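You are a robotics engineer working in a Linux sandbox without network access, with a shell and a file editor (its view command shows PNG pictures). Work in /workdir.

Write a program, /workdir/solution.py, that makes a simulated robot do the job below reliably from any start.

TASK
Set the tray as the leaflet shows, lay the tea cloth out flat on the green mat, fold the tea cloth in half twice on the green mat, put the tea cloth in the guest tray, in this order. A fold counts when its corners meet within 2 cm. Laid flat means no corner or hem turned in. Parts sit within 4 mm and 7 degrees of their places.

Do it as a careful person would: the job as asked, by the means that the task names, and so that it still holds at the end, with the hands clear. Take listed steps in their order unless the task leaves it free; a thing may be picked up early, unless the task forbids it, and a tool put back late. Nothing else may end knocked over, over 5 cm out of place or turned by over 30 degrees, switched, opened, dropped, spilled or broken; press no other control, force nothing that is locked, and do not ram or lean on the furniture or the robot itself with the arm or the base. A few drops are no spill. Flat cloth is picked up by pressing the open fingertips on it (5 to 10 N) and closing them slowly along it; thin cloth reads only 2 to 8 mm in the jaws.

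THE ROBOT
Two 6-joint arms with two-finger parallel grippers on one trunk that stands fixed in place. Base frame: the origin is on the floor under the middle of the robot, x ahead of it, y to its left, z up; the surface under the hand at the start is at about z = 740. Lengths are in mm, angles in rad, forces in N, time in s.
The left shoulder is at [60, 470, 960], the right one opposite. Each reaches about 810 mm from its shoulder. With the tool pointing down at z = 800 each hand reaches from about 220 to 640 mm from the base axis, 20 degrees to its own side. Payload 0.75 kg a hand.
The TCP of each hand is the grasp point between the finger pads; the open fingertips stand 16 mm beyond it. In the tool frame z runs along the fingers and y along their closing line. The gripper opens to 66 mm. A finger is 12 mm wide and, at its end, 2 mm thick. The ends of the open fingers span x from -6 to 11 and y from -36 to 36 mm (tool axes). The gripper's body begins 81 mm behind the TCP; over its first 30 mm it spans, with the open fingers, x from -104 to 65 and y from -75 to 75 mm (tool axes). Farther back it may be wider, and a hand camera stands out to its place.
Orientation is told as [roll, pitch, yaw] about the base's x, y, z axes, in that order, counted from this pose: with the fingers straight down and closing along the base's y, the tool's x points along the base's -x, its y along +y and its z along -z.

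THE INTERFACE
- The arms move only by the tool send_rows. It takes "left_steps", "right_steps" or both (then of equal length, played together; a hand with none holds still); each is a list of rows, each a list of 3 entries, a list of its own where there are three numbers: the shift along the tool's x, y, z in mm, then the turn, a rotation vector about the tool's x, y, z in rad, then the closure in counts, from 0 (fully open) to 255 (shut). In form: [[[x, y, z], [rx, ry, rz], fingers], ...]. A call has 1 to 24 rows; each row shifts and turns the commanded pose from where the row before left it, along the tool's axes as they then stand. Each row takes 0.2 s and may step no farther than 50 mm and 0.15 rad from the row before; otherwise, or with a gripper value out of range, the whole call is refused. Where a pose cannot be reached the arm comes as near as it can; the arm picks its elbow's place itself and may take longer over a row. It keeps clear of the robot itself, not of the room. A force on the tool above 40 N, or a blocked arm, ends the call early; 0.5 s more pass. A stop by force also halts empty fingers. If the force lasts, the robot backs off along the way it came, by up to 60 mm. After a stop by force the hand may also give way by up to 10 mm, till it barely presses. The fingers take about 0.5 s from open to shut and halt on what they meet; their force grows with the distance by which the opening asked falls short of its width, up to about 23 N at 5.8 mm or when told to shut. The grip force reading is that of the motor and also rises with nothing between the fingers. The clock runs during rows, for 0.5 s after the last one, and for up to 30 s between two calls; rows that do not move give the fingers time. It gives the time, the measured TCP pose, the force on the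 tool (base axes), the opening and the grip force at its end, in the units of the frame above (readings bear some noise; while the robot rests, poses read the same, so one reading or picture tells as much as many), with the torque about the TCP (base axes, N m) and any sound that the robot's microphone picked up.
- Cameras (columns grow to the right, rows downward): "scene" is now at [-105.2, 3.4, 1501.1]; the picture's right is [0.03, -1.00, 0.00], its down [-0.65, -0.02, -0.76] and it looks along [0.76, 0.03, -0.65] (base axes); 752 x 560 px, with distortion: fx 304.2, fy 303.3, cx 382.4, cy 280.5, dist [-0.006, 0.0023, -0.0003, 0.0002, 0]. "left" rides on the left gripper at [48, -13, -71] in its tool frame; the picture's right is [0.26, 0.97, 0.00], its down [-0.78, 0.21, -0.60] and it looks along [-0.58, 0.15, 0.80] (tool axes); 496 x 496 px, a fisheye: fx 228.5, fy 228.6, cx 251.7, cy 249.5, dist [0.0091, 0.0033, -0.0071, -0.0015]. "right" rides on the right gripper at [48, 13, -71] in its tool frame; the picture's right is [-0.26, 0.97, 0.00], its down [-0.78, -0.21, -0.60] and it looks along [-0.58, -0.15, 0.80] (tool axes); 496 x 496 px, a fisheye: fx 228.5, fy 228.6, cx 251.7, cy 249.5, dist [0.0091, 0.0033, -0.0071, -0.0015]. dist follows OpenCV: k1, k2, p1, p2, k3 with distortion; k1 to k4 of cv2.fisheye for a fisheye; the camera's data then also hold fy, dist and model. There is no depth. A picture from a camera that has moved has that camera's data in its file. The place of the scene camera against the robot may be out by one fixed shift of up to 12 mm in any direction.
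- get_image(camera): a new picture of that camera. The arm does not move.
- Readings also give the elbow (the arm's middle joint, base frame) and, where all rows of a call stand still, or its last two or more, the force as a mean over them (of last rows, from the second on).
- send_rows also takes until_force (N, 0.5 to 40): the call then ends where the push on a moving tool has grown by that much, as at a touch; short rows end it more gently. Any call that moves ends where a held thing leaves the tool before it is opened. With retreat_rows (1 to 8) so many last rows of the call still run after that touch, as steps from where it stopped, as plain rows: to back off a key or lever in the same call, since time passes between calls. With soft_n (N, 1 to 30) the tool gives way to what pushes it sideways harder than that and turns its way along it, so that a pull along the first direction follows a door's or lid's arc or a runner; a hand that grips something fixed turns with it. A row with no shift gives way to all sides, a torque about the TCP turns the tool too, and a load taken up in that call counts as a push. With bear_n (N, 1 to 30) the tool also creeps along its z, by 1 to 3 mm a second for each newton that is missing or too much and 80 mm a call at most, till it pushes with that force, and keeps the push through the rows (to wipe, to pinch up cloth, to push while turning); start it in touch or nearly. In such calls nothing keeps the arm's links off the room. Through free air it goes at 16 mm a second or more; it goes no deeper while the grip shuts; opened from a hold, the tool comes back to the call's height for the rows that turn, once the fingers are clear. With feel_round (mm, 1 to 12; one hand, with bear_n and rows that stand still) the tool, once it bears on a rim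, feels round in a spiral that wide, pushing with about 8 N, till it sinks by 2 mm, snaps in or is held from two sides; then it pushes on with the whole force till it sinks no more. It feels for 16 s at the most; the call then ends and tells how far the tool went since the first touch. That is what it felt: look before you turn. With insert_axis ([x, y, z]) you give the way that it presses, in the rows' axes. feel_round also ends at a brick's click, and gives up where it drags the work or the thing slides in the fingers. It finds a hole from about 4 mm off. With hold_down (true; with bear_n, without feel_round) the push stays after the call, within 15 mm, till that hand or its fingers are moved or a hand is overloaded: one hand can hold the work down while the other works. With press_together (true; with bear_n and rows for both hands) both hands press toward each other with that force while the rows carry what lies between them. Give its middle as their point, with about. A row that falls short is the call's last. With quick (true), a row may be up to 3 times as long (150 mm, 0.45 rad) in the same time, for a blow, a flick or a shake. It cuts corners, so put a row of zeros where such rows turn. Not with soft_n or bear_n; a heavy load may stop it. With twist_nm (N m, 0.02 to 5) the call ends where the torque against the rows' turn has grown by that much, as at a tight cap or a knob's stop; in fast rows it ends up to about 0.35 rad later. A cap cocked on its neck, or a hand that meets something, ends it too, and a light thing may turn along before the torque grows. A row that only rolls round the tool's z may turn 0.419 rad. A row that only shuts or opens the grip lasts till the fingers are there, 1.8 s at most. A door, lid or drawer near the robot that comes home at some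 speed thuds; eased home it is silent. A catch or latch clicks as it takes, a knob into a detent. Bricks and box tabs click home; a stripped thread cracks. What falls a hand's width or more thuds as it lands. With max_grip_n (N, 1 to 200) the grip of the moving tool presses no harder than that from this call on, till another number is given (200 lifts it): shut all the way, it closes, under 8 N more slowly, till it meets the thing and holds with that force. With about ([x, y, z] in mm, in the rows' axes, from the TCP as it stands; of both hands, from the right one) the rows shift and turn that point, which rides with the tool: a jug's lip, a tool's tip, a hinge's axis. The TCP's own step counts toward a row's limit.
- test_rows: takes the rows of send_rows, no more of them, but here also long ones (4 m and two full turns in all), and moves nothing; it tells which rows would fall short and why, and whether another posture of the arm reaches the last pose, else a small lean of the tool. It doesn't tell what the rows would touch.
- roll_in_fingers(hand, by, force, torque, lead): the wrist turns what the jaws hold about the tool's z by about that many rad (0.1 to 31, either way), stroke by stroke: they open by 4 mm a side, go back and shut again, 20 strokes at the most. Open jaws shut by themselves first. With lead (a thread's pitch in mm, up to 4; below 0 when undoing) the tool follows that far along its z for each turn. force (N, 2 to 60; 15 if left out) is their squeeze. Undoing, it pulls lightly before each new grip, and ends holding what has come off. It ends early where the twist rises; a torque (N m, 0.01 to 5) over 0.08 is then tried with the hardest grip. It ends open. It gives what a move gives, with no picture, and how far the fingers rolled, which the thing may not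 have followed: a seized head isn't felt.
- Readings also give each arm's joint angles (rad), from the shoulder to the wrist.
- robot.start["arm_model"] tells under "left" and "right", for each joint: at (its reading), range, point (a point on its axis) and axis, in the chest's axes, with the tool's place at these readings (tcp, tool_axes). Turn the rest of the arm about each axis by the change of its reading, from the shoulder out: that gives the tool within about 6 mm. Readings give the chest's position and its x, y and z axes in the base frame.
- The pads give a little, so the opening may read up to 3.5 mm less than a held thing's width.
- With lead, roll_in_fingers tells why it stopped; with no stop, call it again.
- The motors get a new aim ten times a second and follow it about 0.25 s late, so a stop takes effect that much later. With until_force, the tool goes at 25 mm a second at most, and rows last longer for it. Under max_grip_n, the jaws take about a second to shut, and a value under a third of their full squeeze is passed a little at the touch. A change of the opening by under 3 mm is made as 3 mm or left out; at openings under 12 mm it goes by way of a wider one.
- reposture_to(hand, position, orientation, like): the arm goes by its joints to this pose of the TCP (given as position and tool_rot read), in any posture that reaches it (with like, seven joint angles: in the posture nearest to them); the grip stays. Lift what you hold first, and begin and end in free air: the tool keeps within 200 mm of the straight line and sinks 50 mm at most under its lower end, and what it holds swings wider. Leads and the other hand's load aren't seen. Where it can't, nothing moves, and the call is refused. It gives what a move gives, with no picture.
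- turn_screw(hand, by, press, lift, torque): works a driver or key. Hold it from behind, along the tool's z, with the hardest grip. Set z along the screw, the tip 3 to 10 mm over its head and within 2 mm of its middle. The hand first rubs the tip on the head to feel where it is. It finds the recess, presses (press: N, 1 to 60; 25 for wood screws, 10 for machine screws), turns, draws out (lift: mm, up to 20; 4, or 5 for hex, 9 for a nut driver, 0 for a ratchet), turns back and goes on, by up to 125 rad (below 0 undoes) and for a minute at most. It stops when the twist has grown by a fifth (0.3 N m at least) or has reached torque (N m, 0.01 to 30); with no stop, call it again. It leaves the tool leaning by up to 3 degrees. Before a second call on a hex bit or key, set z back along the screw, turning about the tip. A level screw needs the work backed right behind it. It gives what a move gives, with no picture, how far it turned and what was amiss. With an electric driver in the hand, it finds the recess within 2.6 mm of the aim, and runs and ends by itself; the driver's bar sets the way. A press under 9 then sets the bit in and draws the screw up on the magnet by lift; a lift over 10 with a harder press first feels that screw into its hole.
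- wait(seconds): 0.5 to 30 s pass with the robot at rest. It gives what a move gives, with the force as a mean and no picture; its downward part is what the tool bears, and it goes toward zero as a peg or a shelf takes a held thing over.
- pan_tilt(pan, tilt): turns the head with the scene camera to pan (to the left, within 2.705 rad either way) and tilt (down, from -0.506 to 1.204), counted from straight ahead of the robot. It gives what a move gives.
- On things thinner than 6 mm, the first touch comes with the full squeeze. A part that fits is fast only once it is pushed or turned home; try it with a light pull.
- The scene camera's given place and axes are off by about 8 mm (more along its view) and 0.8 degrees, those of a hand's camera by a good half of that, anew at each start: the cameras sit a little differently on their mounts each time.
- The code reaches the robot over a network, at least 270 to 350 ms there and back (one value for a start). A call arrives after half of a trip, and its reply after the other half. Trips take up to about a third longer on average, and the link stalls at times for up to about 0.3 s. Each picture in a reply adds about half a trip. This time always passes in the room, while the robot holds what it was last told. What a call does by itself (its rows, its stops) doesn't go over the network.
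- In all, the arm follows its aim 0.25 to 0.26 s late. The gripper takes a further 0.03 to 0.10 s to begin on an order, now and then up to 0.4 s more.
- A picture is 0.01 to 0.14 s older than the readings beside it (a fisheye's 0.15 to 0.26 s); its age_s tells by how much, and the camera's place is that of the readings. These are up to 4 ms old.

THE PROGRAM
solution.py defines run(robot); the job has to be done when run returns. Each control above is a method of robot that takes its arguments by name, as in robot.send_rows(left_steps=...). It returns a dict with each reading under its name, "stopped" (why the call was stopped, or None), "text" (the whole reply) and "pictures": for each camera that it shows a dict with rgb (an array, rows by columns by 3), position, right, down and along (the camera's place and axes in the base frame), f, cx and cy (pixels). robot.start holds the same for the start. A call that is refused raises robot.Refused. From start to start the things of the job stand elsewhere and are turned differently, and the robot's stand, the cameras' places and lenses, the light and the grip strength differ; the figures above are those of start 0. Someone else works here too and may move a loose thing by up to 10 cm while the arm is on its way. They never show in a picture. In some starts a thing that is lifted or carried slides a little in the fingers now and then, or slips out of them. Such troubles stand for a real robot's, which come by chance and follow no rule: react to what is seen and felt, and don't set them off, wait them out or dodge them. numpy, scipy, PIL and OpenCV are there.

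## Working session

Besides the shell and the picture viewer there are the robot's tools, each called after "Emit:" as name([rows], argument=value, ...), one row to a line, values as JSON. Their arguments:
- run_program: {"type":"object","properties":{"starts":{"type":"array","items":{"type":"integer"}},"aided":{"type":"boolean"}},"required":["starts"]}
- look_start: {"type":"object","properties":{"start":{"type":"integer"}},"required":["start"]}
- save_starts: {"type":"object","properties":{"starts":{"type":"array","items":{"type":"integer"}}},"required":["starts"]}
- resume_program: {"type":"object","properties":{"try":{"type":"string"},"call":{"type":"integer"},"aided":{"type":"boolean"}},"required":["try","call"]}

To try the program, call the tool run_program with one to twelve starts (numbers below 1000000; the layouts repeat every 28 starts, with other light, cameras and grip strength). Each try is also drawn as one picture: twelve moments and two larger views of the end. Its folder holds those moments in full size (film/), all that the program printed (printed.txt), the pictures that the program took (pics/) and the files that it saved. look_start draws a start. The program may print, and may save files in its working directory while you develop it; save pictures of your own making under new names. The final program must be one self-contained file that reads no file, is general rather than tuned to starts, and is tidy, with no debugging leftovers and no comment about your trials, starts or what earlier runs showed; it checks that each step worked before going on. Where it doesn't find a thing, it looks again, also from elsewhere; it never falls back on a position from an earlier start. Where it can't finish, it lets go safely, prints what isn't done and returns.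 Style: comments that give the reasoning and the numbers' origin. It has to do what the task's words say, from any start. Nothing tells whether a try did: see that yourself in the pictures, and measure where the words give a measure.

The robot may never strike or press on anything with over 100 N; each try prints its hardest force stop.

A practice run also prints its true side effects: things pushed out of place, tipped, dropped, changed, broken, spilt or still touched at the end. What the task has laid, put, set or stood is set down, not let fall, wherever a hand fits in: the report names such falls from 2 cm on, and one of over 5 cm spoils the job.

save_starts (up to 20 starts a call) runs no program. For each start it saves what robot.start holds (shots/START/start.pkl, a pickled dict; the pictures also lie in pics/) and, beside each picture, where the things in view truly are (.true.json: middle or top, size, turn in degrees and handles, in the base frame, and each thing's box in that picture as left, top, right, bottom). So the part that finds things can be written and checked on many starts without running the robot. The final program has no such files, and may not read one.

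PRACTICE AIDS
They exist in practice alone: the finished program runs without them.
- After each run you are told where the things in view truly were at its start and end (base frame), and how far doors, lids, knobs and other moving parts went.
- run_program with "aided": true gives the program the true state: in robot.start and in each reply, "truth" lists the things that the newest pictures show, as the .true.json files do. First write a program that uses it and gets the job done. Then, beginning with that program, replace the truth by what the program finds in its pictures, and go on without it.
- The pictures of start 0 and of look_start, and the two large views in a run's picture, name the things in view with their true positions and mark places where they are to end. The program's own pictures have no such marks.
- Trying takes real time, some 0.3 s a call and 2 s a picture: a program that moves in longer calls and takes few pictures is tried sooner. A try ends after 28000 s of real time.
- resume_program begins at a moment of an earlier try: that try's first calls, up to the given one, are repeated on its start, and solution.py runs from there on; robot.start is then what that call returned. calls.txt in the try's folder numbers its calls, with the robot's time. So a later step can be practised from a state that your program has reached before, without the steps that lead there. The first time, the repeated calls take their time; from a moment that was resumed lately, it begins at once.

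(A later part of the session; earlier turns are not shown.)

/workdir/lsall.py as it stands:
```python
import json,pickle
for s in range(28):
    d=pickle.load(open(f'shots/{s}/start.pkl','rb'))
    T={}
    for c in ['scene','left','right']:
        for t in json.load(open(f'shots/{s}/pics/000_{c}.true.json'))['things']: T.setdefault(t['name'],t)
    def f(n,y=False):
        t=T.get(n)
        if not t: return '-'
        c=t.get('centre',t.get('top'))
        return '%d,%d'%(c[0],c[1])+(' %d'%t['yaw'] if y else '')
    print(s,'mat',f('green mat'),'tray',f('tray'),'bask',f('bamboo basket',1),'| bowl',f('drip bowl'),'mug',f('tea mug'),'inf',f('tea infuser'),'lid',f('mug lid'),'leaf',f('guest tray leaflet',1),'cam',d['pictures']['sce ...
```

```bash
cd /workdir && cat src/82_spreading.py src/84_folding.py
```

```text
class Spreading(ClothHands):
    """Gets the cloth out of its basket and flat on the mat. Each round looks at how it lies
    and does the one thing that helps most."""

    def spread(self):
        """Returns the flat cloth's outline."""
        tried, strokes, lack = [], 0, np.inf
        for _ in range(36):
            shape = self.survey()
            corners = shape.square()
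            try:
                if corners:
                    before, lack = lack, self.lack_of(shape, corners)
                    if lack < 1:
                        return shape
                    # Strokes take out ripples. If they no longer help, a hem is tucked in.
                    strokes += 1 if lack < 0.8 * before else 2
                    if strokes < 9 and self.smooth(shape, corners, tried):
                        continue
                strokes, lack = 0, np.inf
                on_basket = (self.room.beside("basket", shape.outline) < 8).mean()
                pair = None if on_basket > 0.3 else self.best_pair(shape, tried, hems_only=on_basket > 0.03)
                if pair:
                    self.hang_and_lay(*pair)
                elif on_basket > 0.85:
                    self.out_of_basket(shape, tried)
                else:
                    self.draw_out(shape, tried, on_basket > 0.03)
            except Trouble as trouble:
                self.recover(trouble)
        raise Trouble("the tea cloth would not lie flat")

    def recover(self, trouble):
        """After a slip or a stop: set down what is still held, and free the hands."""
        print("trying again:", trouble)
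        holding = [hand for hand in HANDS if self.holds(hand)]
        for hand in holding:
            point, axes = self.arms.pose(hand)
            top = max([TABLE] + [thing[2] for name, thing in self.room.things.items()
                                 if name != "leaflet" and self.room.beside(name, point) < 25])
            pose = self.arms.swung(hand, at(point, min(point[2], top + 15)), tool_axes(yaw_of(axes)), most=0.8)
            if pose and self.room.clearance(pose, 32.0) > 2:
                self.arms.move({hand: pose}, 14)
            self.let_go([hand])
        self.let_go([hand for hand in HANDS if hand not in holding] or HANDS)

    @staticmethod
    def repeats(tried, points):
        """How often these spots have been tried already."""
        return sum(np.shape(old) == np.shape(points) and norm(old - points).max() < 20 for old in tried)

    # ---- onto the mat

    def out_of_basket(self, shape, tried):
        """Draw the cloth onto the mat by the smoother of its two corners on that side."""
        hand = "left"
        over = self.arms.reaching(hand, at(shape.place[:2], BASKET_FLOOR + 5))
        shape = over and self.close_up({hand: over}, 190.0, 340.0)[hand]
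        if shape is None:
            raise Trouble("the tea cloth was not found in its basket")
        options = []
        box = rectangle(shape.place, shape.size)
        for corner, before, after in zip(box, np.roll(box, 1, 0), np.roll(box, -1, 0)):
            inward = unit(unit(before - corner) + unit(after - corner))
            spot = corner + 50 * inward
            patch = spot + np.mgrid[-16:17:2, -16:17:2].reshape(2, -1).T
            rough = np.log(shape.view.colours(at(patch, shape.z))[:, 0] + 5).std()
            # Facing outward, the hand can tilt toward the mat later.
            pose = at(spot, BASKET_FLOOR), tool_axes(bearing(-inward))
            if self.arms.reaches(hand, pose):
                options.append((rough + (inward[1] < 0) + 2 * self.repeats(tried, spot), pose, inward))
        if not options:
            raise Trouble("the basket is out of reach")
        _, pose, inward = min(options, key=lambda option: option[0])
        tried.append(pose[0][:2])
        if self.pinch({hand: pose}, FOLD_GRIP, lift=45.0):
            raise Trouble("the tea cloth could not be pinched in its basket")
        self.drag(hand, self.mat[:2] + [-20, -20], inward)

    def drag(self, hand, goal, inward):
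        """Draw a held corner to goal, or as far as the hand reaches, with the cloth trailing."""
        point, axes = self.arms.pose(hand)
        way = goal - point[:2]
        axes = tool_axes(yaw_of(axes) + np.clip(wrap(bearing(-way) - bearing(inward)), -1.2, 1.2))
        for share in np.arange(1, 0.1, -0.05):
            end = point[:2] + share * way
            path = [self.arms.swung(hand, at(xy, z), axes)
                    for xy, z in ((end - 0.3 * share * way, max(point[2], TABLE + 15)), (end, TABLE + 12))]
            if all(path) and self.touching(hand, end, yaw_of(axes), 50.0):
                self.arms.move({hand: path}, 12)
                return self.unpinch([hand], 50.0)
        raise Trouble("there is no room to draw the tea cloth out")

    def draw_out(self, shape, tried, from_basket):
        """Draw the cloth by one corner: away from the basket, or else toward the mat's far or near side."""
        options = []
        for corner in shape.corners:
            if from_basket:
                goal = self.mat[:2] + [40, -165]
            else:
                goal = np.array([self.mat[0] + 150 * np.sign(self.mat[0] - shape.place[0]), np.mean(self.free_width())])
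            for hand in HANDS:
                for pose in self.corner_poses(hand, shape, corner)[:1]:
                    behind = (shape.place[:2] - corner.tip) @ unit(goal - shape.place[:2])
                    cost = behind + 40 * corner.angle + 0.3 * norm(goal - SHOULDER[hand][:2])
                    options.append((cost + 100 * self.repeats(tried, corner.tip), hand, corner, pose, goal))
        if not options:
            raise Trouble("no corner of the tea cloth is within reach")
        _, hand, corner, pose, goal = min(options, key=lambda option: option[0])
        tried.append(corner.tip)
        self.pinch_corners({hand: corner}, {hand: pose})
        self.drag(hand, goal, corner.inward)

    # ---- opening it by its own weight

    def best_pair(self, shape, tried, hems_only):
        """The two corners most likely to be the ends of one hem, by hand; the pinches there;
        whether the cloth then trails away from the robot; and whether a hem was seen."""
        options = []
        for first in shape.corners:
            for second in shape.corners:
                line = first.tip - second.tip
                # Going counter-clockwise from first to second, the bulk of the cloth lies to the left.
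                if norm(line) < 140 or (shape.outline.mean(0) - first.tip) @ left_of(line) > 0:
                    continue
                hem = shape.hem(first, second)
                merit = sum(abs(c.striped) + (0.85 < c.angle < 1.7) - (c.angle > 2) for c in (first, second))
                merit += 1.5 * hem + norm(line) / 300 - 1.5 * self.repeats(tried, np.array([first.tip, second.tip]))
                for away in (True, False):
                    across = unit(line)[1] * (1 if away else -1)
                    if across > -0.3 and (hem or not hems_only):
                        options.append((merit + 0.8 * away + 0.3 * across, first, second, away, hem))
        for _, first, second, away, hem in sorted(options, key=lambda option: -option[0])[:12]:
            corners = dict(zip(HANDS, (first, second) if away else (second, first)))
            lefts, rights = (self.corner_poses(hand, shape, corners[hand]) for hand in HANDS)
            for i, j in sorted(np.ndindex(len(lefts), len(rights)), key=sum):
                poses = {"left": lefts[i], "right": rights[j]}
                if hands_apart([lefts[i], rights[j]]) > 15 \
                        and self.hanging_route(Pair(self.arms, poses, upright=True), away, hem):
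                    tried.append(np.array([first.tip, second.tip]))
                    return corners, poses, away, hem
        return None

    def hanging_route(self, pair, away, hem):
        """The stations up into the air and those down onto the mat, or None if out of reach.
        The cloth is laid the way round that it was picked up; otherwise the held hem tucks in."""
        low, high = self.free_width()
        y = np.clip(0.0, *sorted([min(low + 185, (low + high) / 2), max(high - 185, (low + high) / 2)]))
        turned = wrap(np.pi / 2 - pair.start[3])
        # The pinches sit 27 mm from the hem and gather 40 mm more; an unknown hold may hang longer.
        length = CLOTH - 67 if hem else CLOTH - 30
        way = 1 if away else -1
        end = pair.station([self.mat[0] - 130 * way, y], TABLE + 12, turned)
        for ahead in np.arange(190.0, 90.0, -15.0):
            start = pair.station([self.mat[0] + ahead * way, y], TABLE + length + 60, turned)
            up = rising(pair.start, np.r_[(start[:2] + end[:2]) / 2, start[2:]])
            down = np.r_[[start], laying(start, end, length)]
            clear = self.room.beside("leaflet", start[:2] + np.array([[0, -150], [0, 150]])).min() > 15
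            if clear and pair.paths(np.r_[up, down]):
                return up, down
        return None

    def hang_and_lay(self, corners, poses, away, hem):
        """Lift the cloth by two corners, so that it falls open, and lay it down again."""
        insets = self.pinch_corners(corners, poses)
        pair = Pair(self.arms, {hand: self.arms.pose(hand) for hand in HANDS}, upright=True)
        route = self.hanging_route(pair, away, hem)
        if route is None:
            raise Trouble("the tea cloth can't be lifted from where it is held")
        up, down = route
        pair.go(up, STEADY)
        # Each pinch has gathered the hem as far as its inner fingertip.
        taut = CLOTH - (sum(insets.values()) + CORNER_GRIP) / np.sqrt(2) if hem else 340.0
        if taut > pair.start[4] + 5:
            pair.go([np.r_[up[-1, :4], taut]], 5, until_force=7.0)
            down[:, 4] = norm(self.arms.pose("left")[0] - self.arms.pose("right")[0])
        pair.go(down[:2], 14)
        self.arms.grip(HANDS, [0] * 4)      # the swinging dies away
        pair.go(down[2:], 12)
        self.unpinch(HANDS, 50.0)

    # ---- smoothing

    def goal_of(self, tips):
        """The place nearest to the present one at which the whole square is on the mat."""
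        place = square_place(tips)
        low, high = self.free_width()
        most = np.clip((high - low - CLOTH - 16) / CLOTH, 0.0, 0.12)
        yaw = self.mat[2] + np.clip(place[2] - self.mat[2], -most, most)
        half = CLOTH / 2 * (1 + abs(yaw - self.mat[2])) + 14
        room = max(MAT_SIZE[0] / 2 - half, 0), max((high - low) / 2 - half, 0)
        middle = np.array([self.mat[0], (low + high) / 2])
        return np.r_[middle + np.clip(place[:2] - middle, np.negative(room), room), yaw]

    def lack_of(self, shape, corners):
        """Below 1 if the cloth lies flat on the mat. Flat, the outline measures 97 % of the
        square, and its tips come within 8 mm of the square's; a turned-in hem takes 7 % or more."""
        tips = np.array([corner.tip for corner in corners])
        askew = norm(tips - rectangle(square_place(tips), (CLOTH, CLOTH))).max()
        astray = norm(rectangle(square_place(tips), (CLOTH, CLOTH)) - rectangle(self.goal_of(tips), (CLOTH, CLOTH))).max()
        return max(askew / 9, astray / 11, (0.97 - shape.area / CLOTH ** 2) / 0.025)

    def smooth(self, shape, corners, tried):
        """Stroke two corners outward to where they belong. Returns whether that could be done."""
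        tips = np.array([corner.tip for corner in corners])
        goal = self.goal_of(tips)
        shift = goal[:2] - tips.mean(0)
        outward = unit(rectangle(goal, (1, 1)) - goal[:2])
        ways = rectangle(goal, (CLOTH, CLOTH)) - tips
        # Cloth can be pulled but not pushed, and the soft joints give 4 mm.
        ways += outward * (4 + np.maximum(-(ways * outward).sum(1, keepdims=True), 0))
        starts = np.array([shape.inside(tip, -way, 20.0) for tip, way in zip(tips, outward)])
        options = []
        for left, right in ((3, 1), (2, 0), (3, 0), (2, 1)):
            diagonal = abs(left - right) == 2
            merit = norm(ways[[left, right]]).sum() * (1 if diagonal else 0.7)
            options.append((merit, {"left": (starts[left], ways[left]), "right": (starts[right], ways[right])}))
        if norm(shift) > 20:
            # It has to move as a whole: by the middle of the hem that goes ahead.
            middles = (tips + np.roll(tips, -1, 0)) / 2
            middle = middles[np.argmax(middles @ shift)]
            start = shape.inside(middle, unit(tips.mean(0) - middle), 20.0)
            options += [(3 * norm(shift) + SIDE[hand] * start[1] / 100, {hand: (start, 1.1 * shift)}) for hand in HANDS]
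        for _, strokes in sorted(options, key=lambda option: -option[0]):
            paths = {hand: self.stroking(hand, start, start + way) for hand, (start, way) in strokes.items()}
            if all(paths.values()):
                self.stroke(paths)
                return True
        return False


HALF = CLOTH / 2
FOLD_HANG = HALF - FOLD_GRIP / 2 + 5    # what hangs below the fingertips from a pinched fold line
FOLD_INSET = 17.0                       # from an edge to the middle of the 12 mm wide fingertips


class Cloth(Spreading):
    """Folds the cloth and puts it in the tray. Carried corner to corner, so stiff a cloth buckles
    into a Z. So the hands pinch the fold line itself and lift it: both halves then hang side by
    side, equally long, and are laid down together."""

    def fold_route(self, poses, crease, turned, way):
        """The pair of hands and its stations for a fold whose crease is laid at `crease`, going
        along `way`, after the fold line has been turned by that much."""
        pair = Pair(self.arms, poses)
        end = pair.station(crease, TABLE + 16, turned)
        down = laying(pair.station(crease - (FOLD_HANG + 30) * way, 0.0, turned), end, FOLD_HANG)
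        top = down[0] + [0, 0, 25, 0, 0]
        # Straight up first, so that both halves are drawn in alike.
        lifted = np.r_[pair.start[:2], top[2:3], pair.start[3:]]
        return pair, np.r_[[(pair.start + lifted) / 2, lifted, top]], down

    def fold(self, poses, crease, turned, way):
        if self.pinch(poses, FOLD_GRIP):
            raise Trouble("the fold line could not be pinched")
        pair, up, down = self.fold_route(poses, crease, turned, way)
        pair.go(up, 12)
        self.arms.grip(HANDS, [0] * 3)
        pair.go(down, 10)
        self.let_go(HANDS)

    def second_fold_plan(self, near, far):
        """The arguments of fold() for a fold line from near to far; None if out of reach. The
        hands stand one behind the other, so the near one leans back."""
        yaw = bearing(far - near)
        for far_hand, near_hand in (HANDS[::-1], HANDS):
            ahead = self.touching(far_hand, far, yaw, FOLD_GRIP)
            for least in (0.6, 0.7, 0.8) if ahead else ():
                poses = {far_hand: ahead, near_hand: self.touching(near_hand, near, yaw, FOLD_GRIP, least)}
                if poses[near_hand] and hands_apart(list(poses.values())) > 14:
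                    # The crease is to face the tray and lie along its side, as far as reach allows.
                    for turned in np.array([1, 0.5, 0]) * wrap(self.tray[2] - yaw, np.pi):
                        way = -left_of(heading(yaw + turned))
                        for onward in (70, 30):
                            plan = poses, (near + far) / 2 + onward * way + [5, 0], turned, way
                            pair, up, down = self.fold_route(*plan)
                            if pair.paths(np.r_[up, down][::-1]):
                                return plan
                    break
        return None

    def strip_place(self):
        """Where the first fold should leave the cloth: on the mat, off the basket, turned as
        little as can be, and with the second fold within reach even if it lies 15 mm off."""
        rim = np.concatenate([np.linspace([-HALF / 2, s * HALF], [HALF / 2, s * HALF], 4) for s in (-1, 1)])

        def cost(place):
            points = world(place, rim)
            margins = (MAT_SIZE / 2 - abs(local(self.mat, points))).min(), self.room.beside("basket", points).min()
            return 6 * sum(max(15 - m, 0) for m in margins) + 200 * abs(place[2]) + 0.2 * norm(place[:2] - [340, -35])

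        places = [self.mat + [x, y, yaw] for x in range(-100, 1, 20) for y in range(-80, 81, 8)
                  for yaw in np.arange(-0.8, 0.81, 0.2)]
        ends = np.array([[-1, 0], [1, 0]]) * (HALF / 2 - FOLD_INSET)
        for place in sorted(places, key=cost)[:500]:
            if all(self.second_fold_plan(*world(place, ends + off)) for off in ([15, 15], [15, -15], [-15, 0])):
                return place
        raise Trouble("the mat leaves no place to fold the tea cloth within reach")

    def first_fold(self, shape):
        tips = np.array([corner.tip for corner in shape.square()])
        ends = {"left": tips[[2, 3]], "right": tips[[0, 1]]}
        strip = self.strip_place()

        def poses_on(shapes):
            line = unit(ends["left"].mean(0) - ends["right"].mean(0))
            return {hand: self.touching(hand, shapes[hand].inside(ends[hand].mean(0), -SIDE[hand] * line, FOLD_INSET),
                                        bearing(-SIDE[hand] * line), FOLD_GRIP) for hand in HANDS}

        poses = poses_on(dict.fromkeys(HANDS, shape))
        if not all(poses.values()):
            raise Trouble("there is no room to pinch the fold line")
        shapes = self.close_up(poses, 130.0, 400.0)
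        for hand, near in shapes.items():
            found = [near and near.nearest(tip, 15) for tip in ends[hand]]
            P('near',hand,[f and (f.tip.round(1).tolist(),round(np.degrees(f.angle)),round(float(f.blunt),1)) for f in found],ends[hand].tolist())
            if not all(found):
                raise Trouble("the tea cloth's corners are not where they were")
            ends[hand] = np.array([corner.tip for corner in found])
        poses = poses_on(shapes)
        if not all(poses.values()):
            raise Trouble("there is no room to pinch the fold line")
        turned = wrap(strip[2] + np.pi / 2 - bearing(poses["left"][0] - poses["right"][0]))
        self.fold(poses, world(strip, [-HALF / 2 + 8, 0]), turned, -heading(strip[2]))

    def second_fold(self, shape):
        place = shape.place
        along = heading(place[2])
        near, far = (shape.inside(world(place, [s * HALF / 2, 0]), -s * along, FOLD_INSET) for s in (-1, 1))
        plan = self.second_fold_plan(near, far)
        if plan is None:
            raise Trouble("the second fold is out of reach")
        self.fold(*plan)
```

```bash
cd /workdir && cat devhead.py mk.py go.sh lg.py lev.py crop.py; cat exp/e35.py; cat exp/e26.py
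```

```text
# ---- dev harness
import pickle as _pk, sys as _sys, time as _time, traceback as _tb, base64 as _b64
np.set_printoptions(precision=1,suppress=True,linewidth=220)
LOG=[]; _OUT=[]
def P(*a):
    _OUT.append('[%d] '%(len(LOG)-1+OFFSET[0])+' '.join(('%.2f'%x if isinstance(x,float) else str(x)) for x in a))
OFFSET=[0]
class Rec:
    def __init__(s,robot): s._r=robot; s.start=robot.start; s.Refused=robot.Refused; LOG.append(('start',None,robot.start))
    def __getattr__(s,n):
        def f(**k):
            r=getattr(s._r,n)(**k); LOG.append((n,k,r))
            if r.get('stopped'): P('STOP',r['stopped'][:110])
            for l in r['text'].split('\n'):
                if 'reach' in l or 'sound' in l or 'short' in l: P('TEXT',l[:160])
            return r
        return f
def truth(name,arms=None):
    for n,k,r in LOG[::-1]:
        for t in r.get('truth') or []:
            if t['name']==name: return t
def tomine(arms,p):
    m=np.array(truth('green mat')['top'],float); p=np.array(p,float)
    return at(world(arms.calibration.value['mat'],p[...,:2]-m[:2]),p[...,2])
SNAP={}
def snap(arms,**extra):
    d={k:v for k,v in arms.__dict__.items() if k not in('robot','reply','calibration')}
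    SNAP[len(LOG)-1+OFFSET[0]]=_pk.dumps((d,arms.calibration.value,dict(extra,gain=arms.calibration.gain))); P('SNAP')
def restore(robot,blob):
    d,v,extra=_pk.loads(_b64.b64decode(blob)); a=Arms.__new__(Arms); a.__dict__.update(d); a.robot=robot
    a.calibration=Calibration(v['mat'],v['tray']); a.calibration.value=v; a.calibration.gain=extra.get('gain',{}); return a,extra
def harness(f):
    def go(robot):
        t=_time.time()
        try: f(Rec(robot))
        except Exception: P(_tb.format_exc())
        finally:
            P('real',_time.time()-t); open('out.txt','w').write('\n'.join(_OUT)+'\n'); _pk.dump(LOG,open('log.pkl','wb')); _pk.dump(SNAP,open('snap.pkl','wb'))
    return go
def cl(A,tag=''):
    A.look('scene'); t=truth('tea cloth'); P('CLOTH',tag,np.array(t['own_corners']).astype(int).tolist(),t['lies_open'],t['top_z'],{k:v for k,v in t.items() if k not in('name','centre','corners','top_z','own_corners','lies_open')}); return tomine(A,t['own_corners'])
def err(A,h,pose,tag=''): p,R=A.pose(h); P(tag,h,'err',p-pose[0],np.degrees(turn_of(R@pose[1].T)),'F',A.force[h],'w',A.opening[h],A.reply[h+'_grasp_force'],A.reply['time'])

def resume(robot):
    "the snapshot whose left joints are those of robot.start"
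    st=robot.start
    if 'left_position' not in st: st=robot.wait(seconds=0.5); OFFSET[1:]=[1]
    a=Arms.__new__(Arms); a.q={}; a.opening={}; a.force={}; a._read(st)
    k=min(BLOBS,key=lambda k:abs(np.array(BLOBS[k][1])-a.q['left']).max()); OFFSET[0]=BLOBS[k][0]; P('RESUME',k)
    A,extra=restore(robot,BLOBS[k][2]); A._read(st); return A,extra
def sides_of(c): c=np.array(c,float)[:,:2]; return norm(c-np.roll(c,-1,0)).round().astype(int).tolist()
def gaps():
    c=np.array(truth('tea cloth')['own_corners'],float); d=[norm(c[i,:2]-c[j,:2]) for i,j in ((0,1),(3,2),(0,3),(1,2),(0,2),(1,3))]
    return np.round(d).astype(int).tolist()
def traced(name):
    def f(self,*a,**k):
        P('>',name,*[x for x in a if isinstance(x,(bool,str,Trouble,np.bool_))],*[{h:c.tip.round().tolist() for h,c in x.items()} for x in a if isinstance(x,dict) and isinstance(list(x.values())[0],Corner)],*([{h:(p[0][0][:2].round().tolist(),(p[1][0]-p[0][0])[:2].round().tolist()) for h,p in a[0].items()}] if name=='stroke' else []))
        self.last=name; return getattr(Cloth,name)(self,*a,**k)
    return f
class Dev(Cloth):
    last='in'
    def survey(J):
        s=Cloth.survey(J); t=truth('tea cloth'); LOG[-1][1]['survey']=J.last[:6]; c=s.square()
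        P('SURVEY',J.last,'t',int(J.arms.reply['time']),'area %.2f'%(s.area/9e4),'lack %.1f'%J.lack_of(s,c) if c else 'box %d %d'%tuple(s.size),t['lies_open'],t['top_z'],np.array(t['own_corners']).astype(int).tolist(),gaps()); snap(J.arms,things=J.room.things); return s
for n in ('recover','out_of_basket','draw_out','hang_and_lay','stroke','first_fold','second_fold','into_tray'): setattr(Dev,n,traced(n))
def job(A,extra={}):
    room=Room(); room.put('tray',A.calibration.value['tray'],TRAY_SIZE,TRAY_TOP); room.things.update(extra.get('things',{})); return Dev(A,room)
print=P
def st(A,tag,pics=False):
    A.look('scene'); LOG[-1][1]['survey']=tag; t=truth('tea cloth'); c=tomine(A,t['own_corners']); ps=[A.pose(h)[0] for h in HANDS]
    P(tag,'tips',np.round(ps).astype(int).tolist(),'w',[A.opening[h] for h in HANDS],'C',c.round().astype(int).tolist(),gaps()[:4],t['top_z'])
    if pics: A.look('left'); A.look('right')
    return c
"mk.py exp.py [run_dir:call ...]: dev build; snapshots are keyed by the robot's time and left position"
import sys,pickle,base64,glob; from dev import build
s=build()+open('devhead.py').read(); B={}
for a in sys.argv[2:]:
    d,c=a.split(':'); c=int(c); sn=pickle.load(open(f'runs/{d}/snap.pkl','rb'))
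    B[a]=(c,pickle.loads(sn[c])[0]['q']['left'].tolist(),base64.b64encode(sn[c]))
s+='BLOBS=%r\n'%B
s+=open(sys.argv[1]).read(); compile(s,'s','exec'); open('solution.py','w').write(s)
#!/bin/bash
# go.sh exp.py 'PARAMS' snaps...
f=$1; p=$2; shift 2; (echo "$p"; cat $f) > /tmp/cur.py; python3 mk.py /tmp/cur.py "$@"
import sys,glob,re
for a in sys.argv[1:]:
  for d in sorted(glob.glob(f'runs/{a}*')):
    print('==',d[5:])
    for l in open(d+'/out.txt'):
        if re.search('SNAP|RESUME|SURVEY in|flat tips',l): continue
        print(l.rstrip().replace(', ',',').replace('tips ','')[:190])
import sys; from tools import *; import dev
S=dev.ns(); np.set_printoptions(precision=1,suppress=True,linewidth=200)
for run in sys.argv[1:]:
    d=glob.glob(f'runs/{run}*')[0]; sn=pickle.load(open(d+'/snap.pkl','rb')); v=pickle.loads(sn[max(sn)])[1]
    A=S.Arms.__new__(S.Arms); A.q={};A.opening={};A.force={}; A.calibration=S.Calibration(v['mat'],v['tray']); A.calibration.value=v
    print(run); n=0
    for i,(nm,k,r) in enumerate(load(run)):
        if 'left_position' not in r: continue
        A._read(r); out=[]
        if A.pose('left')[0][2]>750 and A.pose('right')[0][2]>750: continue
        for h in S.HANDS:
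            p,R=A.pose(h); out+=[h[0],p,'roll %.1f tilt %.1f w %.0f'%(np.degrees(R[2,1]*np.sign(R[0,1])),np.degrees(R[2,0]),A.opening[h]),A.force[h]]
        print(i,*out); n+=1
        if n>6: break
"crop.py tags run...: scene crops and hand crops at st() tags"
import sys; from tools import *
tags=sys.argv[1].split(','); ims=[]
for run in sys.argv[2:]:
  for d in sorted(glob.glob(f'runs/{run}*')):
    L=load(d[5:]+'/'); tag=None
    for i,(n,k,x) in enumerate(L):
        if n!='get_image': tag=None; continue
        tag=k.get('survey',tag); cam=k['camera']; im=x['pictures'][cam]['rgb']
        if cam=='scene' and tag in tags:
            m=[t for t in x['truth'] if t['name']=='tea cloth'][0]['centre']; u,v=project(x['pictures'][cam],m).astype(int); im=cv2.resize(im[max(v-70,0):v+70,u-70:u+70],(280,280),interpolation=cv2.INTER_CUBIC)
        elif cam!='scene' and str(tag)+'*' in tags: im=im[0:280,110:390]
        else: continue
        im=(255*(im/255.)**.65).astype(np.uint8).copy(); cv2.putText(im,d[5:8]+cam[0]+' '+tag,(5,20),0,.5,(255,255,0),1); ims.append(im)
sheet(ims,max(1,min(6,len(ims)//max(1,len(sys.argv)-2))),'a')
@harness
def run(robot):
    A,x=resume(robot); J=job(A,x); A.look('scene'); C=tomine(A,truth('tea cloth')['own_corners']); m=C.mean(0)
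    ix={h:[int(np.argmax((C[:,:2]-m[:2])@[s,SIDE[h]])) for s in (-1,1)] for h in HANDS}
    ends={h:C[ix[h],:2] for h in HANDS}; line=unit(ends['left'].mean(0)-ends['right'].mean(0)); ahead=-left_of(line)
    poses={h:J.touching(h,ends[h].mean(0)+OFF*ahead-SIDE[h]*INS*line,bearing(-SIDE[h]*line),W) for h in HANDS}
    def rel(tag):
        A.look('scene'); LOG[-1][1]['survey']=tag; t=truth('tea cloth'); C=tomine(A,t['own_corners']); out=[]
        for h in HANDS:
            p=A.pose(h)[0]; out.append((h[0],A.opening[h],*[np.round([(C[i,:2]-p[:2])@ahead,(C[i,:2]-p[:2])@line,C[i,2]-p[2]]).astype(int).tolist() for i in ix[h]]))
        P(tag,*out,t['top_z'],'=>',[(C[ix[h][0]]-C[ix[h][1]]).round().astype(int).tolist()[:2] for h in HANDS]); return C
    J.come_over({h:(p+30*UP,R) for h,(p,R) in poses.items()},W); A.move({h:(p+6*UP,R) for h,(p,R) in poses.items()},SLOW); A.centre({h:poses[h][0] for h in HANDS})
    J.bear_down(poses,7)
    A.glide(poses,np.linspace(W,14,9)[1:]); A.grip(poses,[0,0]); rel('shut')
    pair=Pair(A,poses); s=pair.start.copy(); tr=wrap(np.pi/2-s[3])
    pair.go([pair.station(s[:2],915)],12); A.grip(HANDS,[0]*2); rel('hang')
    way=np.array([-1.,0]); crease=np.r_[J.mat[0]-100,s[1]]; ahead=-way; line=np.array([0,1.])
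    def lay(brush,lean,length=134.,zend=16):
        end=pair.station(crease,TABLE+zend,tr); down=laying(pair.station(crease-(length+brush)*way,0.,tr),end,length-zend+10)
        pair.go([down[0]+[0,0,25,0,0]],12); A.grip(HANDS,[0]*3)
        paths=pair.paths(down); sh=np.linspace(0,1,len(down))
        A.move({h:[(p,about_y(-lean*k)@R) for (p,R),k in zip(paths[h],sh)] for h in HANDS},10)
    def drag(d,z): A.move({h:(at(A.pose(h)[0][:2]+d*way,z),A.pose(h)[1]) for h in HANDS},8)
    def lift(): pair.go([pair.station(crease+[40,0],830,tr),pair.station(crease+[90,0],915,tr)],12)
    lay(20,0); rel('plain'); drag(8,745); rel('low'); drag(30,745); rel('dragged'); lift()
    lay(50,0); rel('brush50'); lift()
    lay(0,0); rel('brush0'); lift()
    lay(20,.6); rel('lean'); drag(8,746); rel('low'); drag(20,746); rel('dragged')
    A.grip(HANDS,[24.]); J.back_off(HANDS); C=rel('free'); J.survey()
@harness
def run(robot):
    if BLOBS: A,x=resume(robot)
    else: A=Arms(robot); calibrate(A); x={}
    J=job(A,x); s=J.spread(); J.first_fold(s); s=J.survey(); J.second_fold(s); J.survey()
```

```bash
cd /workdir && python3 lev.py 055 056 053 2>&1 | cut -c1-200; cat tools.py | head -60; cat dev.py
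```

```text
055
3 l [431.9 155.  743.7] roll -0.2 tilt 0.3 w 49 [-1.   1.5  1.4] r [441.5 -99.9 746.3] roll -0.1 tilt -0.2 w 49 [-2.9 -3.4  0.1]
4 l [431.9 154.9 743.6] roll -0.2 tilt 0.3 w 49 [-0.6  0.5  1.5] r [ 441.3 -101.   746.6] roll -0.5 tilt 0.0 w 49 [-3.8 -3.1  1.4]
5 l [431.9 154.9 743.5] roll -0.2 tilt 0.3 w 49 [-0.2  0.4  0.7] r [ 443.  -102.6  746.5] roll -0.5 tilt 0.0 w 49 [-1.4 -0.8  1.4]
6 l [431.9 154.9 743.3] roll -0.2 tilt 0.3 w 49 [-0.6  0.9  1.5] r [ 443.3 -102.4  746.4] roll -0.3 tilt -0.0 w 49 [1.3 0.6 0.4]
7 l [431.8 154.8 743.2] roll -0.2 tilt 0.3 w 49 [-2.4  0.9  1.9] r [ 443.4 -103.   746.2] roll -0.5 tilt 0.1 w 49 [ 1.3 -0.3  0.6]
8 l [433.9 153.1 741.9] roll 0.3 tilt -0.2 w 49 [-1.   0.6  4.2] r [ 445.8 -101.8  741.8] roll 0.3 tilt -0.2 w 49 [-0.1  0.2  6.8]
9 l [434.2 152.8 741.8] roll 0.5 tilt -0.3 w 49 [-1.8  1.   7.4] r [ 445.8 -101.8  741.7] roll 0.4 tilt -0.2 w 49 [ 0.8 -0.2  8.5]
056
3 l [458.4  59.8 745.4] roll 0.1 tilt -0.0 w 49 [-2.9  3.6  0.3] r [ 443.2 -197.2  746.4] roll -0.1 tilt -0.1 w 49 [-0.6  0.5  1.3]
4 l [456.5  61.3 744.8] roll -0.6 tilt 0.5 w 49 [-4.6  4.5  0.7] r [ 443.1 -197.2  746.2] roll -0.1 tilt -0.1 w 49 [0.9 0.3 1. ]
5 l [456.6  61.2 745. ] roll -0.6 tilt 0.5 w 49 [-4.5  4.5  1.4] r [ 442.9 -197.3  746. ] roll -0.2 tilt -0.0 w 49 [0.4 0.4 0. ]
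6 l [456.6  61.1 745. ] roll -0.6 tilt 0.5 w 49 [-3.4  4.4  0.8] r [ 442.9 -197.2  745.6] roll -0.2 tilt -0.0 w 49 [0.1 0.7 1.8]
7 l [456.8  60.8 745. ] roll -0.6 tilt 0.4 w 49 [ 2.5 -1.8 -0.3] r [ 442.7 -197.4  745.3] roll -0.2 tilt -0.0 w 49 [ 0.4 -0.9  1.1]
8 l [461.7  57.  743.4] roll 0.8 tilt -0.6 w 49 [ 3.7 -4.8 -1.1] r [ 443.7 -197.1  741.6] roll 0.0 tilt -0.2 w 49 [-2.7 -1.   8.2]
9 l [461.8  56.6 742.5] roll 1.2 tilt -0.9 w 49 [ 2.7 -2.9 -0.9] r [ 443.8 -197.1  741.6] roll 0.0 tilt -0.2 w 49 [-2.7 -2.7 10.2]
053
3 l [423.9 136.4 744.8] roll 0.3 tilt 0.2 w 46 [0.8 0.  1.7] r [ 440.2 -128.1  745. ] roll -0.1 tilt -0.0 w 46 [-0.7 -0.1  0.4]
4 l [421.9 136.4 743.8] roll 0.3 tilt 0.3 w 46 [1.4 0.2 0.1] r [ 439.4 -129.   743.1] roll -0.2 tilt 0.1 w 46 [-2.9 -2.7  1. ]
5 l [421.5 136.6 743.4] roll 0.2 tilt 0.4 w 46 [-0.3  0.1  0.6] r [ 441.7 -127.4  742.7] roll 0.3 tilt -0.3 w 46 [-1.9 -1.2  0.6]
6 l [421.3 136.9 741.7] roll 0.1 tilt 0.2 w 46 [-1.6  1.2  1.2] r [ 441.8 -127.4  742.6] roll 0.3 tilt -0.3 w 46 [-2.1 -1.9  1.5]
7 l [424.4 135.  741.6] roll 0.8 tilt -0.4 w 46 [0.  0.  1.7] r [ 442.  -127.3  742.5] roll 0.1 tilt -0.1 w 46 [-3.3 -2.1  1.6]
8 l [424.4 134.9 741.2] roll 0.4 tilt -0.0 w 47 [-2.4  1.8  5. ] r [ 442.  -127.2  742.4] roll 0.1 tilt -0.1 w 46 [-2.  -2.9  8.6]
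10 l [425.1 134.7 741.1] roll 0.3 tilt -0.0 w 12 [-1.4  0.2  4.4] r [ 443.3 -126.5  742.1] roll 0.3 tilt -0.2 w 13 [-3.2 -2.3  8.1]
import numpy as np, cv2, pickle, glob, json
from PIL import Image
def load(run):
    return pickle.load(open(glob.glob(f'/workdir/runs/{run}log.pkl' if run[-1]=='/' else f'/workdir/runs/{run}*/log.pkl')[0],'rb'))
def project(c,P):
    P=np.asarray(P,float)-c['position']
    x,y,z=P@c['right'],P@c['down'],P@c['along']; k=c['dist']
    if c['model']=='fisheye':
        r=np.hypot(x,y)+1e-9; t=np.arctan2(r,z); t2=t*t
        s=t*(1+t2*(k[0]+t2*(k[1]+t2*(k[2]+t2*k[3]))))/r; u,v=x*s,y*s
    else:
        a,b=x/z,y/z; r2=a*a+b*b; s=1+r2*(k[0]+r2*(k[1]+r2*k[4]))
        u=a*s+2*k[2]*a*b+k[3]*(r2+2*a*a); v=b*s+k[2]*(r2+2*b*b)+2*k[3]*a*b
    return np.stack([c['cx']+c['f']*u,c['cy']+c['fy']*v],-1)
def plane(c,o,ex,ey,w,h,interp=cv2.INTER_CUBIC):
    i,j=np.meshgrid(np.arange(w)-w/2,np.arange(h)-h/2)
    uv=project(c,np.array(o)+i[...,None]*np.array(ex)+j[...,None]*np.array(ey)).astype(np.float32)
    return cv2.remap(c['rgb'],uv[...,0],uv[...,1],interp)
def lookat(c,P,span=100,n=400):
    d=np.array(P)-c['position']; d/=np.linalg.norm(d); ex=np.cross(d,[0,0,1.]); ex/=np.linalg.norm(ex); ey=np.cross(d,ex)
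    return plane(c,P,ex*span/n,ey*span/n,n,n)
def sheet(ims,cols,name):
    h=max(i.shape[0] for i in ims); w=max(i.shape[1] for i in ims); rows=-(-len(ims)//cols)
    W=np.zeros((rows*h,cols*w,3),np.uint8)
    for k,i in enumerate(ims):
        if i.ndim==2: i=np.dstack([i]*3)
        W[k//cols*h:k//cols*h+i.shape[0],k%cols*w:k%cols*w+i.shape[1]]=i
    Image.fromarray(W).save('/workdir/v/'+name+'.png')
def pics(run,cams=None,first=0,cols=4,name='a',scale=1.0,gamma=1.0):
    L=load(run); ims=[]; idx=[]
    for i,(n,k,r) in enumerate(L):
        if i>=first and n=='get_image' and (cams is None or k['camera'] in cams):
            im=r['pictures'][k['camera']]['rgb']
            if k['camera']=='scene': im=im[32:528,128:624]
            im=(255*(im/255.)**gamma).astype(np.uint8)
            im=cv2.resize(im,None,fx=scale,fy=scale,interpolation=cv2.INTER_AREA); cv2.putText(im,str(i),(5,20),0,.6,(255,255,0),2); ims.append(im); idx.append(i)
    sheet(ims,cols,name); return idx
def views(run,S=None,call=None):
    "calibrated Views of a run: {index:View}, calibration"
    import dev
    S=S or dev.ns(); d=glob.glob(f'/workdir/runs/{run}'+'*'*(run[-1]!='/'))[0]; sn=pickle.load(open(d+'/snap.pkl','rb'))
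    v=pickle.loads(sn[call or max(sn)])[1]; c=S.Calibration(v['mat'],v['tray']); c.value=v; out={}; op={'left':66,'right':66}
    for i,(n,k,r) in enumerate(load(run)):
        for h in op: op[h]=r.get(h+'_grip_width',op[h])
        if n=='get_image':
            w=S.View(k['camera'],r['pictures'][k['camera']]); w.opening=op.get(k['camera']); w.truth={t['name']:t for t in r.get('truth') or []}; out[i]=c.place(w)
    gain=pickle.loads(sn[call or max(sn)])[2].get('gain')
    if gain:
        for w in out.values(): w.image*=gain[w.name]
    else:
        for n in ('scene','left','right'):
            vs=[w for w in out.values() if w.name==n]
            if vs: c.balance(vs)
    return out,c,S
def up(im,g=.8): return (255*(np.clip(im,0,255)/255.)**g).astype(np.uint8)[::-1,::-1].copy()
def plans(run,size=160,scale=.4,cols=4,z=742,first=0,marks=True,cams=('left','right')):
    V,c,S=views(run); L=load(run); ims=[]; C=None
    for i,v in V.items():
        t=v.truth
        if 'green mat' in t: m=t['green mat']['top'][:2]
import sys,glob,pickle,numpy as np
def build(mods=None):
    fs=sorted(glob.glob('/workdir/src/*.py'))
    return ''.join(open(f).read() for f in fs if mods is None or int(f.split('/')[-1][:2])<=mods)
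def ns(mods=None):
    import types
    m=types.ModuleType('sol'); sys.modules['sol']=m; exec(compile(build(mods),'sol','exec'),m.__dict__); return m
```

```bash
cd /workdir && cat src/30_calibration.py; python3 lsall.py | cut -c1-220
```

```text
# ------------------------------------------------------------- calibration
# The readings are off by degrees, but in a steady way: each joint has an offset, each
# arm's foot and each camera a small shift. These are fitted at the start, together with
# the places of mat and tray, so that the edges of mat, tray and fingertips fall where
# the pictures show them. All later work is done in the frame that results.

MAT_SIZE = np.array([380.0, 400.0])
TRAY_SIZE = np.array([300.0, 206.0])
TRAY_TOP = TABLE + 16.0
# A fingertip's outline in the tool frame, with y counted outward from its pad: the
# tip's two corners, a point up its back and one up its pad. Triangulated from hand
# pictures at several openings; the finger on the camera's side comes first.
FINGERTIP = np.array([
    [[8.43, 0.48, 17.97], [-1.24, 0.02, 16.33], [13.38, 12.06, -7.6], [-12.37, 3.21, -11.6]],
    [[8.45, 0.11, 16.77], [-1.44, -0.07, 16.35], [12.49, 14.37, -7.6], [-11.76, 2.85, -11.6]]])
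TIP = np.array([3.5, 0.0, 16.5])    # the middle between the fingertips

# What is fitted, and how far (mm, rad) it is expected to lie from the given value.
ARM_SPREAD = np.r_[0.02, 0.02, 0.02, 0.05, 0.05, 0.06,     # joint offsets
                   5, 5, 4, 0.005, 0.005,                  # the foot's shift and lean
                   4, 4, 4, 0.005, 0.005, 0.005]           # the camera on its mount
SPREAD = {"left": ARM_SPREAD, "right": ARM_SPREAD, "scene": np.r_[9, 9, 9, 0.01, 0.01, 0.01],
          "mat": np.r_[40, 40, 0.1], "tray": np.r_[40, 40, 0.1]}


class Calibration:
    def __init__(self, mat, tray):
        self.guess = {name: np.zeros(len(spread)) for name, spread in SPREAD.items()}
        self.guess.update(mat=np.array(mat, float), tray=np.array(tray, float))
        self.value = {name: guess.copy() for name, guess in self.guess.items()}
        self.sightings = []
        self.gain = {}

    def tool(self, hand, q):
        """True TCP and tool axes at read joint angles."""
        x = self.value[hand]
        position, axes = forward(hand, q + x[:6])[:2]
        lean = turn([x[9], x[10], 0])
        return SHOULDER[hand] + x[6:9] + lean @ (position - SHOULDER[hand]), lean @ axes

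    def joints(self, hand, position, axes):
        """The joint readings at which the tool truly has this pose; None if out of reach."""
        x = self.value[hand]
        back = turn([x[9], x[10], 0]).T
        q = inverse(hand, SHOULDER[hand] + back @ (position - SHOULDER[hand] - x[6:9]), back @ axes)
        if q is None or (q - x[:6] < JOINT_LOW).any() or (q - x[:6] > JOINT_HIGH).any():
            return None
        return q - x[:6]

    def mount(self, hand):
        x = self.value[hand]
        return MOUNT[hand][0] + x[11:14], turn(x[14:17]) @ MOUNT[hand][1]

    def place(self, view):
        """Give a view its true position and axes."""
        if view.name in HANDS:
            view.tcp, view.tool = self.tool(view.name, view.joints)
            shift, axes = self.mount(view.name)
            view.position, view.axes = view.tcp + view.tool @ shift, view.tool @ axes
        else:
            x = self.value["scene"]
            view.position, view.axes = view.given_position + x[:3], turn(x[3:]) @ view.given_axes
        return view

    def _edges(self, kind, view):
        """The model's edges as (from, to), each with its surface on the left as seen."""
        if kind == "fingers":
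            lines = []
            for s in (1.0, -1.0):
                near, far, back, pad = (FINGERTIP[int(s == SIDE[view.name])] + [0, view.opening / 2, 0]) * [1, s, 1]
                lines += [np.array(line)[::int(s)] for line in ((back, near), (near, far), (far, pad))]
            return view.tcp + np.array(lines) @ view.tool.T
        corners = rectangle(self.value[kind], MAT_SIZE if kind == "mat" else TRAY_SIZE)
        lines = at(np.stack([corners, np.roll(corners, -1, 0)], 1), TABLE)
        if kind == "mat":
            return lines[[0, 2, 3]]     # the leaflet may stand on the far edge
        facing = np.cross(lines[:, 1] - lines[:, 0], view.position - lines[:, 0])[:, 2] < 0
        lines[~facing, :, 2] = TRAY_TOP
        return lines

    def balance(self, views):
        """Take one camera's colour cast and exposure from the middle of the mat."""
        points = at(world(self.value["mat"], np.mgrid[-130:130:10, -130:130:10].reshape(2, -1).T), TABLE)
        colours = np.concatenate([view.colours(points) for view in views])
        green = (colours[:, 1] > 50) & (colours[:, 1] > colours[:, 0]) & (colours[:, 1] > colours[:, 2])
        if green.sum() > 100:
            gain = self.gain[views[0].name] = np.float32(MAT_COLOUR / np.median(colours[green], 0))
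            for view in views:
                view.image *= gain

    def add(self, view):
        kinds = [("mat", is_mat, is_table, 4), ("tray", is_wood, is_table, 4)]
        if view.name in HANDS:
            kinds.append(("fingers", is_finger, is_lit, 3))
        for kind, inside, outside, gap in kinds:
            pixels, normals = border(view.image, inside, outside, gap)
            rays = view.rays(pixels)
            self.sightings.append((view, kind, rays, unit(view.rays(pixels + normals) - rays)))

    def _match(self, sighting, gate):
        """The border points within gate (rad) of a model edge that runs their way, and which."""
        view, kind, rays, normals = sighting
        lines = self._edges(kind, self.place(view)) - view.position
        planes = unit(np.cross(lines[:, 0], lines[:, 1]))
        seen = rays @ view.axes.T
        across = np.cross(planes[None], seen[:, None])
        span = lines[:, 1] - lines[:, 0]
        share = -(across * lines[:, 0]).sum(-1) / ((across * span).sum(-1) + 1e-12)
        ahead = ((lines[:, 0] + share[..., None] * span) * seen[:, None]).sum(-1) > 0
        margin = 0.12 if kind == "fingers" else 0.04
        fits = ahead & (abs(share - 0.5) < 0.5 - margin) & (normals @ view.axes.T @ planes.T > 0.85)
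        miss = np.where(fits, abs(seen @ planes.T), np.inf)
        good = miss.min(1) < gate
        return view, kind, rays[good], miss.argmin(1)[good]

    def _misses(self, match):
        view, kind, rays, which = match
        lines = self._edges(kind, self.place(view)) - view.position
        return (rays @ view.axes.T * unit(np.cross(lines[:, 0], lines[:, 1]))[which]).sum(1)

    def solve(self, gates=(0.2, 0.12, 0.06, 0.03, 0.015, 0.008, 0.006, 0.006)):
        """Gauss-Newton with a gate that narrows. Returns the number of points that fit,
        by camera and kind."""
        first = dict(zip(SPREAD, np.cumsum([0] + [len(s) for s in SPREAD.values()])))
        spread = np.concatenate(list(SPREAD.values()))
        for gate in gates:
            # Other wood lies near the tray, so it is matched only once the mat has been.
            matches = [self._match(s, gate) for s in self.sightings if s[1] != "tray" or gate < 0.1]
            matches = [m for m in matches if len(m[3]) > 5]
            for _ in range(2):
                normal = np.eye(len(spread))
                slope = np.concatenate([self.value[n] - self.guess[n] for n in SPREAD]) / spread
                for match in matches:
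                    miss = self._misses(match)
                    jacobian = np.zeros((len(miss), len(spread)))
                    for name in (match[0].name, match[1]):
                        for i, step in enumerate(SPREAD.get(name, ())):
                            self.value[name][i] += 1e-3 * step
                            jacobian[:, first[name] + i] = (self._misses(match) - miss) / 1e-3
                            self.value[name][i] -= 1e-3 * step
                    # Points along one edge share their errors: an edge counts as 10 points at most.
                    counts = np.bincount(match[3])[match[3]]
                    weight = np.minimum(1, 10 / counts) / ((gate / 3) ** 2 + miss ** 2)
                    normal += jacobian.T @ (weight[:, None] * jacobian)
                    slope += jacobian.T @ (weight * miss)
                change = -np.linalg.solve(normal, slope) * spread
                for name in SPREAD:
                    self.value[name] += change[first[name]:first[name] + len(SPREAD[name])]
        fitted = {}
        for view, kind, rays, _ in matches:
            fitted[view.name, kind] = fitted.get((view.name, kind), 0) + len(rays)
        return fitted


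def box_of(outline):
    """Place (x, y, yaw within 45 degrees) and size of the smallest rectangle round an outline."""
    centre, size, angle = cv2.minAreaRect(np.asarray(outline, np.float32))
    yaw = wrap(np.radians(angle), np.pi / 2)
    swapped = abs(wrap(np.radians(angle) - yaw, np.pi)) > 1
    return np.r_[centre, yaw], np.array(size[::-1] if swapped else size)


def find_mat_and_tray(scene):
    """Rough places of mat and tray in a scene picture; None for what is not there."""
    plan = Plan(scene, (500, 0), (700, 1500), TABLE, 3.0)
    mat = tray = None
    for outline in plan.blobs(opened(is_mat(plan.image), 5), 0.5 * MAT_SIZE.prod())[:1]:
        mat, size = box_of(outline)
        mat[:2] = world(mat, (MAT_SIZE - size) / 2)     # measured from the near right corner
    least = 0.25
    for outline in plan.blobs(opened(is_wood(plan.image), 5), 0.6 * TRAY_SIZE.prod()):
        place, size = box_of(outline)
        if size[1] > size[0]:
            place[2], size = wrap(place[2] + np.pi / 2, np.pi), size[::-1]
        misfit = abs(np.log(size / TRAY_SIZE)).max()
        if misfit < least:
            tray, least = place, misfit
    return mat, tray

0 mat 465,30 tray 413,-300 bask 418,321 -102 | bowl 538,494 mug 589,247 inf 747,346 lid 633,352 leaf - cam [-105.    3. 1501.] 304.2 []
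1 mat 465,-70 tray 413,-400 bask 386,236 -86 | bowl 536,140 mug 731,277 inf 547,336 lid 690,407 leaf - cam [-134.  -12. 1467.] 321.8 []
2 mat 415,80 tray 363,-250 bask 368,294 -87 | bowl 573,312 mug 638,443 inf 712,342 lid 548,469 leaf - cam [-121.    7. 1479.] 321.6 []
3 mat 465,-70 tray 413,-400 bask 369,230 -85 | bowl 553,397 mug 676,148 inf 548,145 lid 628,264 leaf - cam [-108.   -2. 1496.] 302.3 []
4 mat 465,-70 tray 413,-400 bask 385,255 -96 | bowl 659,155 mug 549,310 inf 487,432 lid 682,267 leaf 794,-163 -89 cam [-112.  -16. 1492.] 313.9 []
5 mat 465,-70 tray 413,-400 bask 374,207 -87 | bowl 585,190 mug 694,234 inf 677,322 lid 451,430 leaf - cam [-112.   -6. 1491.] 366.6 []
6 mat 465,30 tray 413,-300 bask 383,272 -105 | bowl 599,381 mug 684,438 inf 620,255 lid 545,245 leaf - cam [-120.    8. 1480.] 395.6 []
7 mat 515,-70 tray 463,-400 bask - | bowl 593,142 mug 664,329 inf 692,202 lid 588,232 leaf - cam [-131.    2. 1468.] 292.1 []
8 mat 465,-70 tray 413,-400 bask 382,160 -75 | bowl 688,400 mug 639,197 inf 722,298 lid 509,395 leaf - cam [-111.   -5. 1491.] 393.4 []
9 mat 465,30 tray 413,-300 bask 378,328 -86 | bowl 526,368 mug 691,249 inf 639,360 lid 521,493 leaf - cam [-127.    6. 1472.] 306.7 []
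10 mat 465,30 tray 413,-300 bask 401,279 -120 | bowl 519,467 mug 593,157 inf 598,364 lid 761,400 leaf - cam [-114.    2. 1487.] 382.1 []
11 mat 465,-70 tray 413,-400 bask 394,220 -99 | bowl 723,344 mug 667,259 inf 546,242 lid 548,343 leaf 690,-36 -94 cam [-122.  -22. 1480.] 331.0 []
12 mat 465,-70 tray 413,-400 bask 373,202 -86 | bowl 565,144 mug 646,233 inf 653,365 lid 536,233 leaf - cam [-127.   -6. 1472.] 379.2 []
13 mat 465,-70 tray 413,-400 bask 379,234 -86 | bowl 574,242 mug 583,157 inf 699,277 lid 551,337 leaf - cam [-128.    2. 1471.] 364.6 []
14 mat 465,-70 tray 413,-400 bask 394,307 -87 | bowl 545,394 mug 604,204 inf 726,281 lid 609,306 leaf - cam [-110.   -7. 1494.] 378.0 []
15 mat 415,-120 tray 363,-450 bask 348,253 -90 | bowl 635,261 mug 575,130 inf 479,59 lid 546,344 leaf - cam [-125.  -14. 1475.] 351.3 []
16 mat 465,30 tray 413,-300 bask 390,286 -88 | bowl 581,385 mug 623,260 inf 754,381 lid 689,485 leaf - cam [-111.   17. 1493.] 338.9 []
17 mat 465,-20 tray 413,-350 bask 387,272 -102 | bowl 535,477 mug 664,272 inf 578,272 lid 695,392 leaf - cam [-115.  -13. 1487.] 316.8 []
18 mat 465,30 tray 413,-300 bask 399,380 -72 | bowl 587,402 mug 741,437 inf 753,345 lid 627,505 leaf - cam [-118.   10. 1482.] 391.3 []
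19 mat 465,-70 tray 413,-400 bask 368,185 -88 | bowl 602,161 mug 501,351 inf 739,307 lid 628,263 leaf - cam [-110.  -10. 1493.] 330.8 []
20 mat 465,-70 tray 413,-400 bask 394,311 -93 | bowl 555,184 mug 654,319 inf 678,207 lid 576,417 leaf - cam [-121.  -12. 1479.] 300.5 []
21 mat 465,-70 tray 413,-400 bask 380,235 -94 | bowl 590,265 mug 434,447 inf 701,355 lid 588,360 leaf - cam [-113.   -7. 1489.] 296.6 []
22 mat 465,30 tray 413,-300 bask 363,362 -88 | bowl 605,271 mug 740,322 inf 618,445 lid 527,377 leaf - cam [-131.   15. 1470.] 290.5 []
23 mat 415,-170 tray 363,-500 bask 356,79 -87 | bowl 554,92 mug 648,218 inf 456,314 lid 652,97 leaf 696,-227 -89 cam [-126.   -7. 1474.] 326.0 []
24 mat 465,-70 tray 413,-400 bask 383,172 -97 | bowl 728,397 mug 568,178 inf 677,295 lid 553,284 leaf - cam [-118.   -7. 1482.] 354.3 []
25 mat 415,-120 tray 363,-450 bask 348,158 -90 | bowl 509,240 mug 536,127 inf 650,199 lid 432,384 leaf 768,-175 -98 cam [-133.   -8. 1467.] 332.4 []
26 mat 465,-70 tray 413,-400 bask 367,235 -90 | bowl 605,430 mug 540,234 inf 593,332 lid 712,299 leaf - cam [-106.    5. 1499.] 334.3 []
27 mat 465,-70 tray 413,-400 bask 422,222 -107 | bowl 600,258 mug 645,146 inf 709,364 lid 606,349 leaf - cam [-116.  -25. 1489.] 295.6 []
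```

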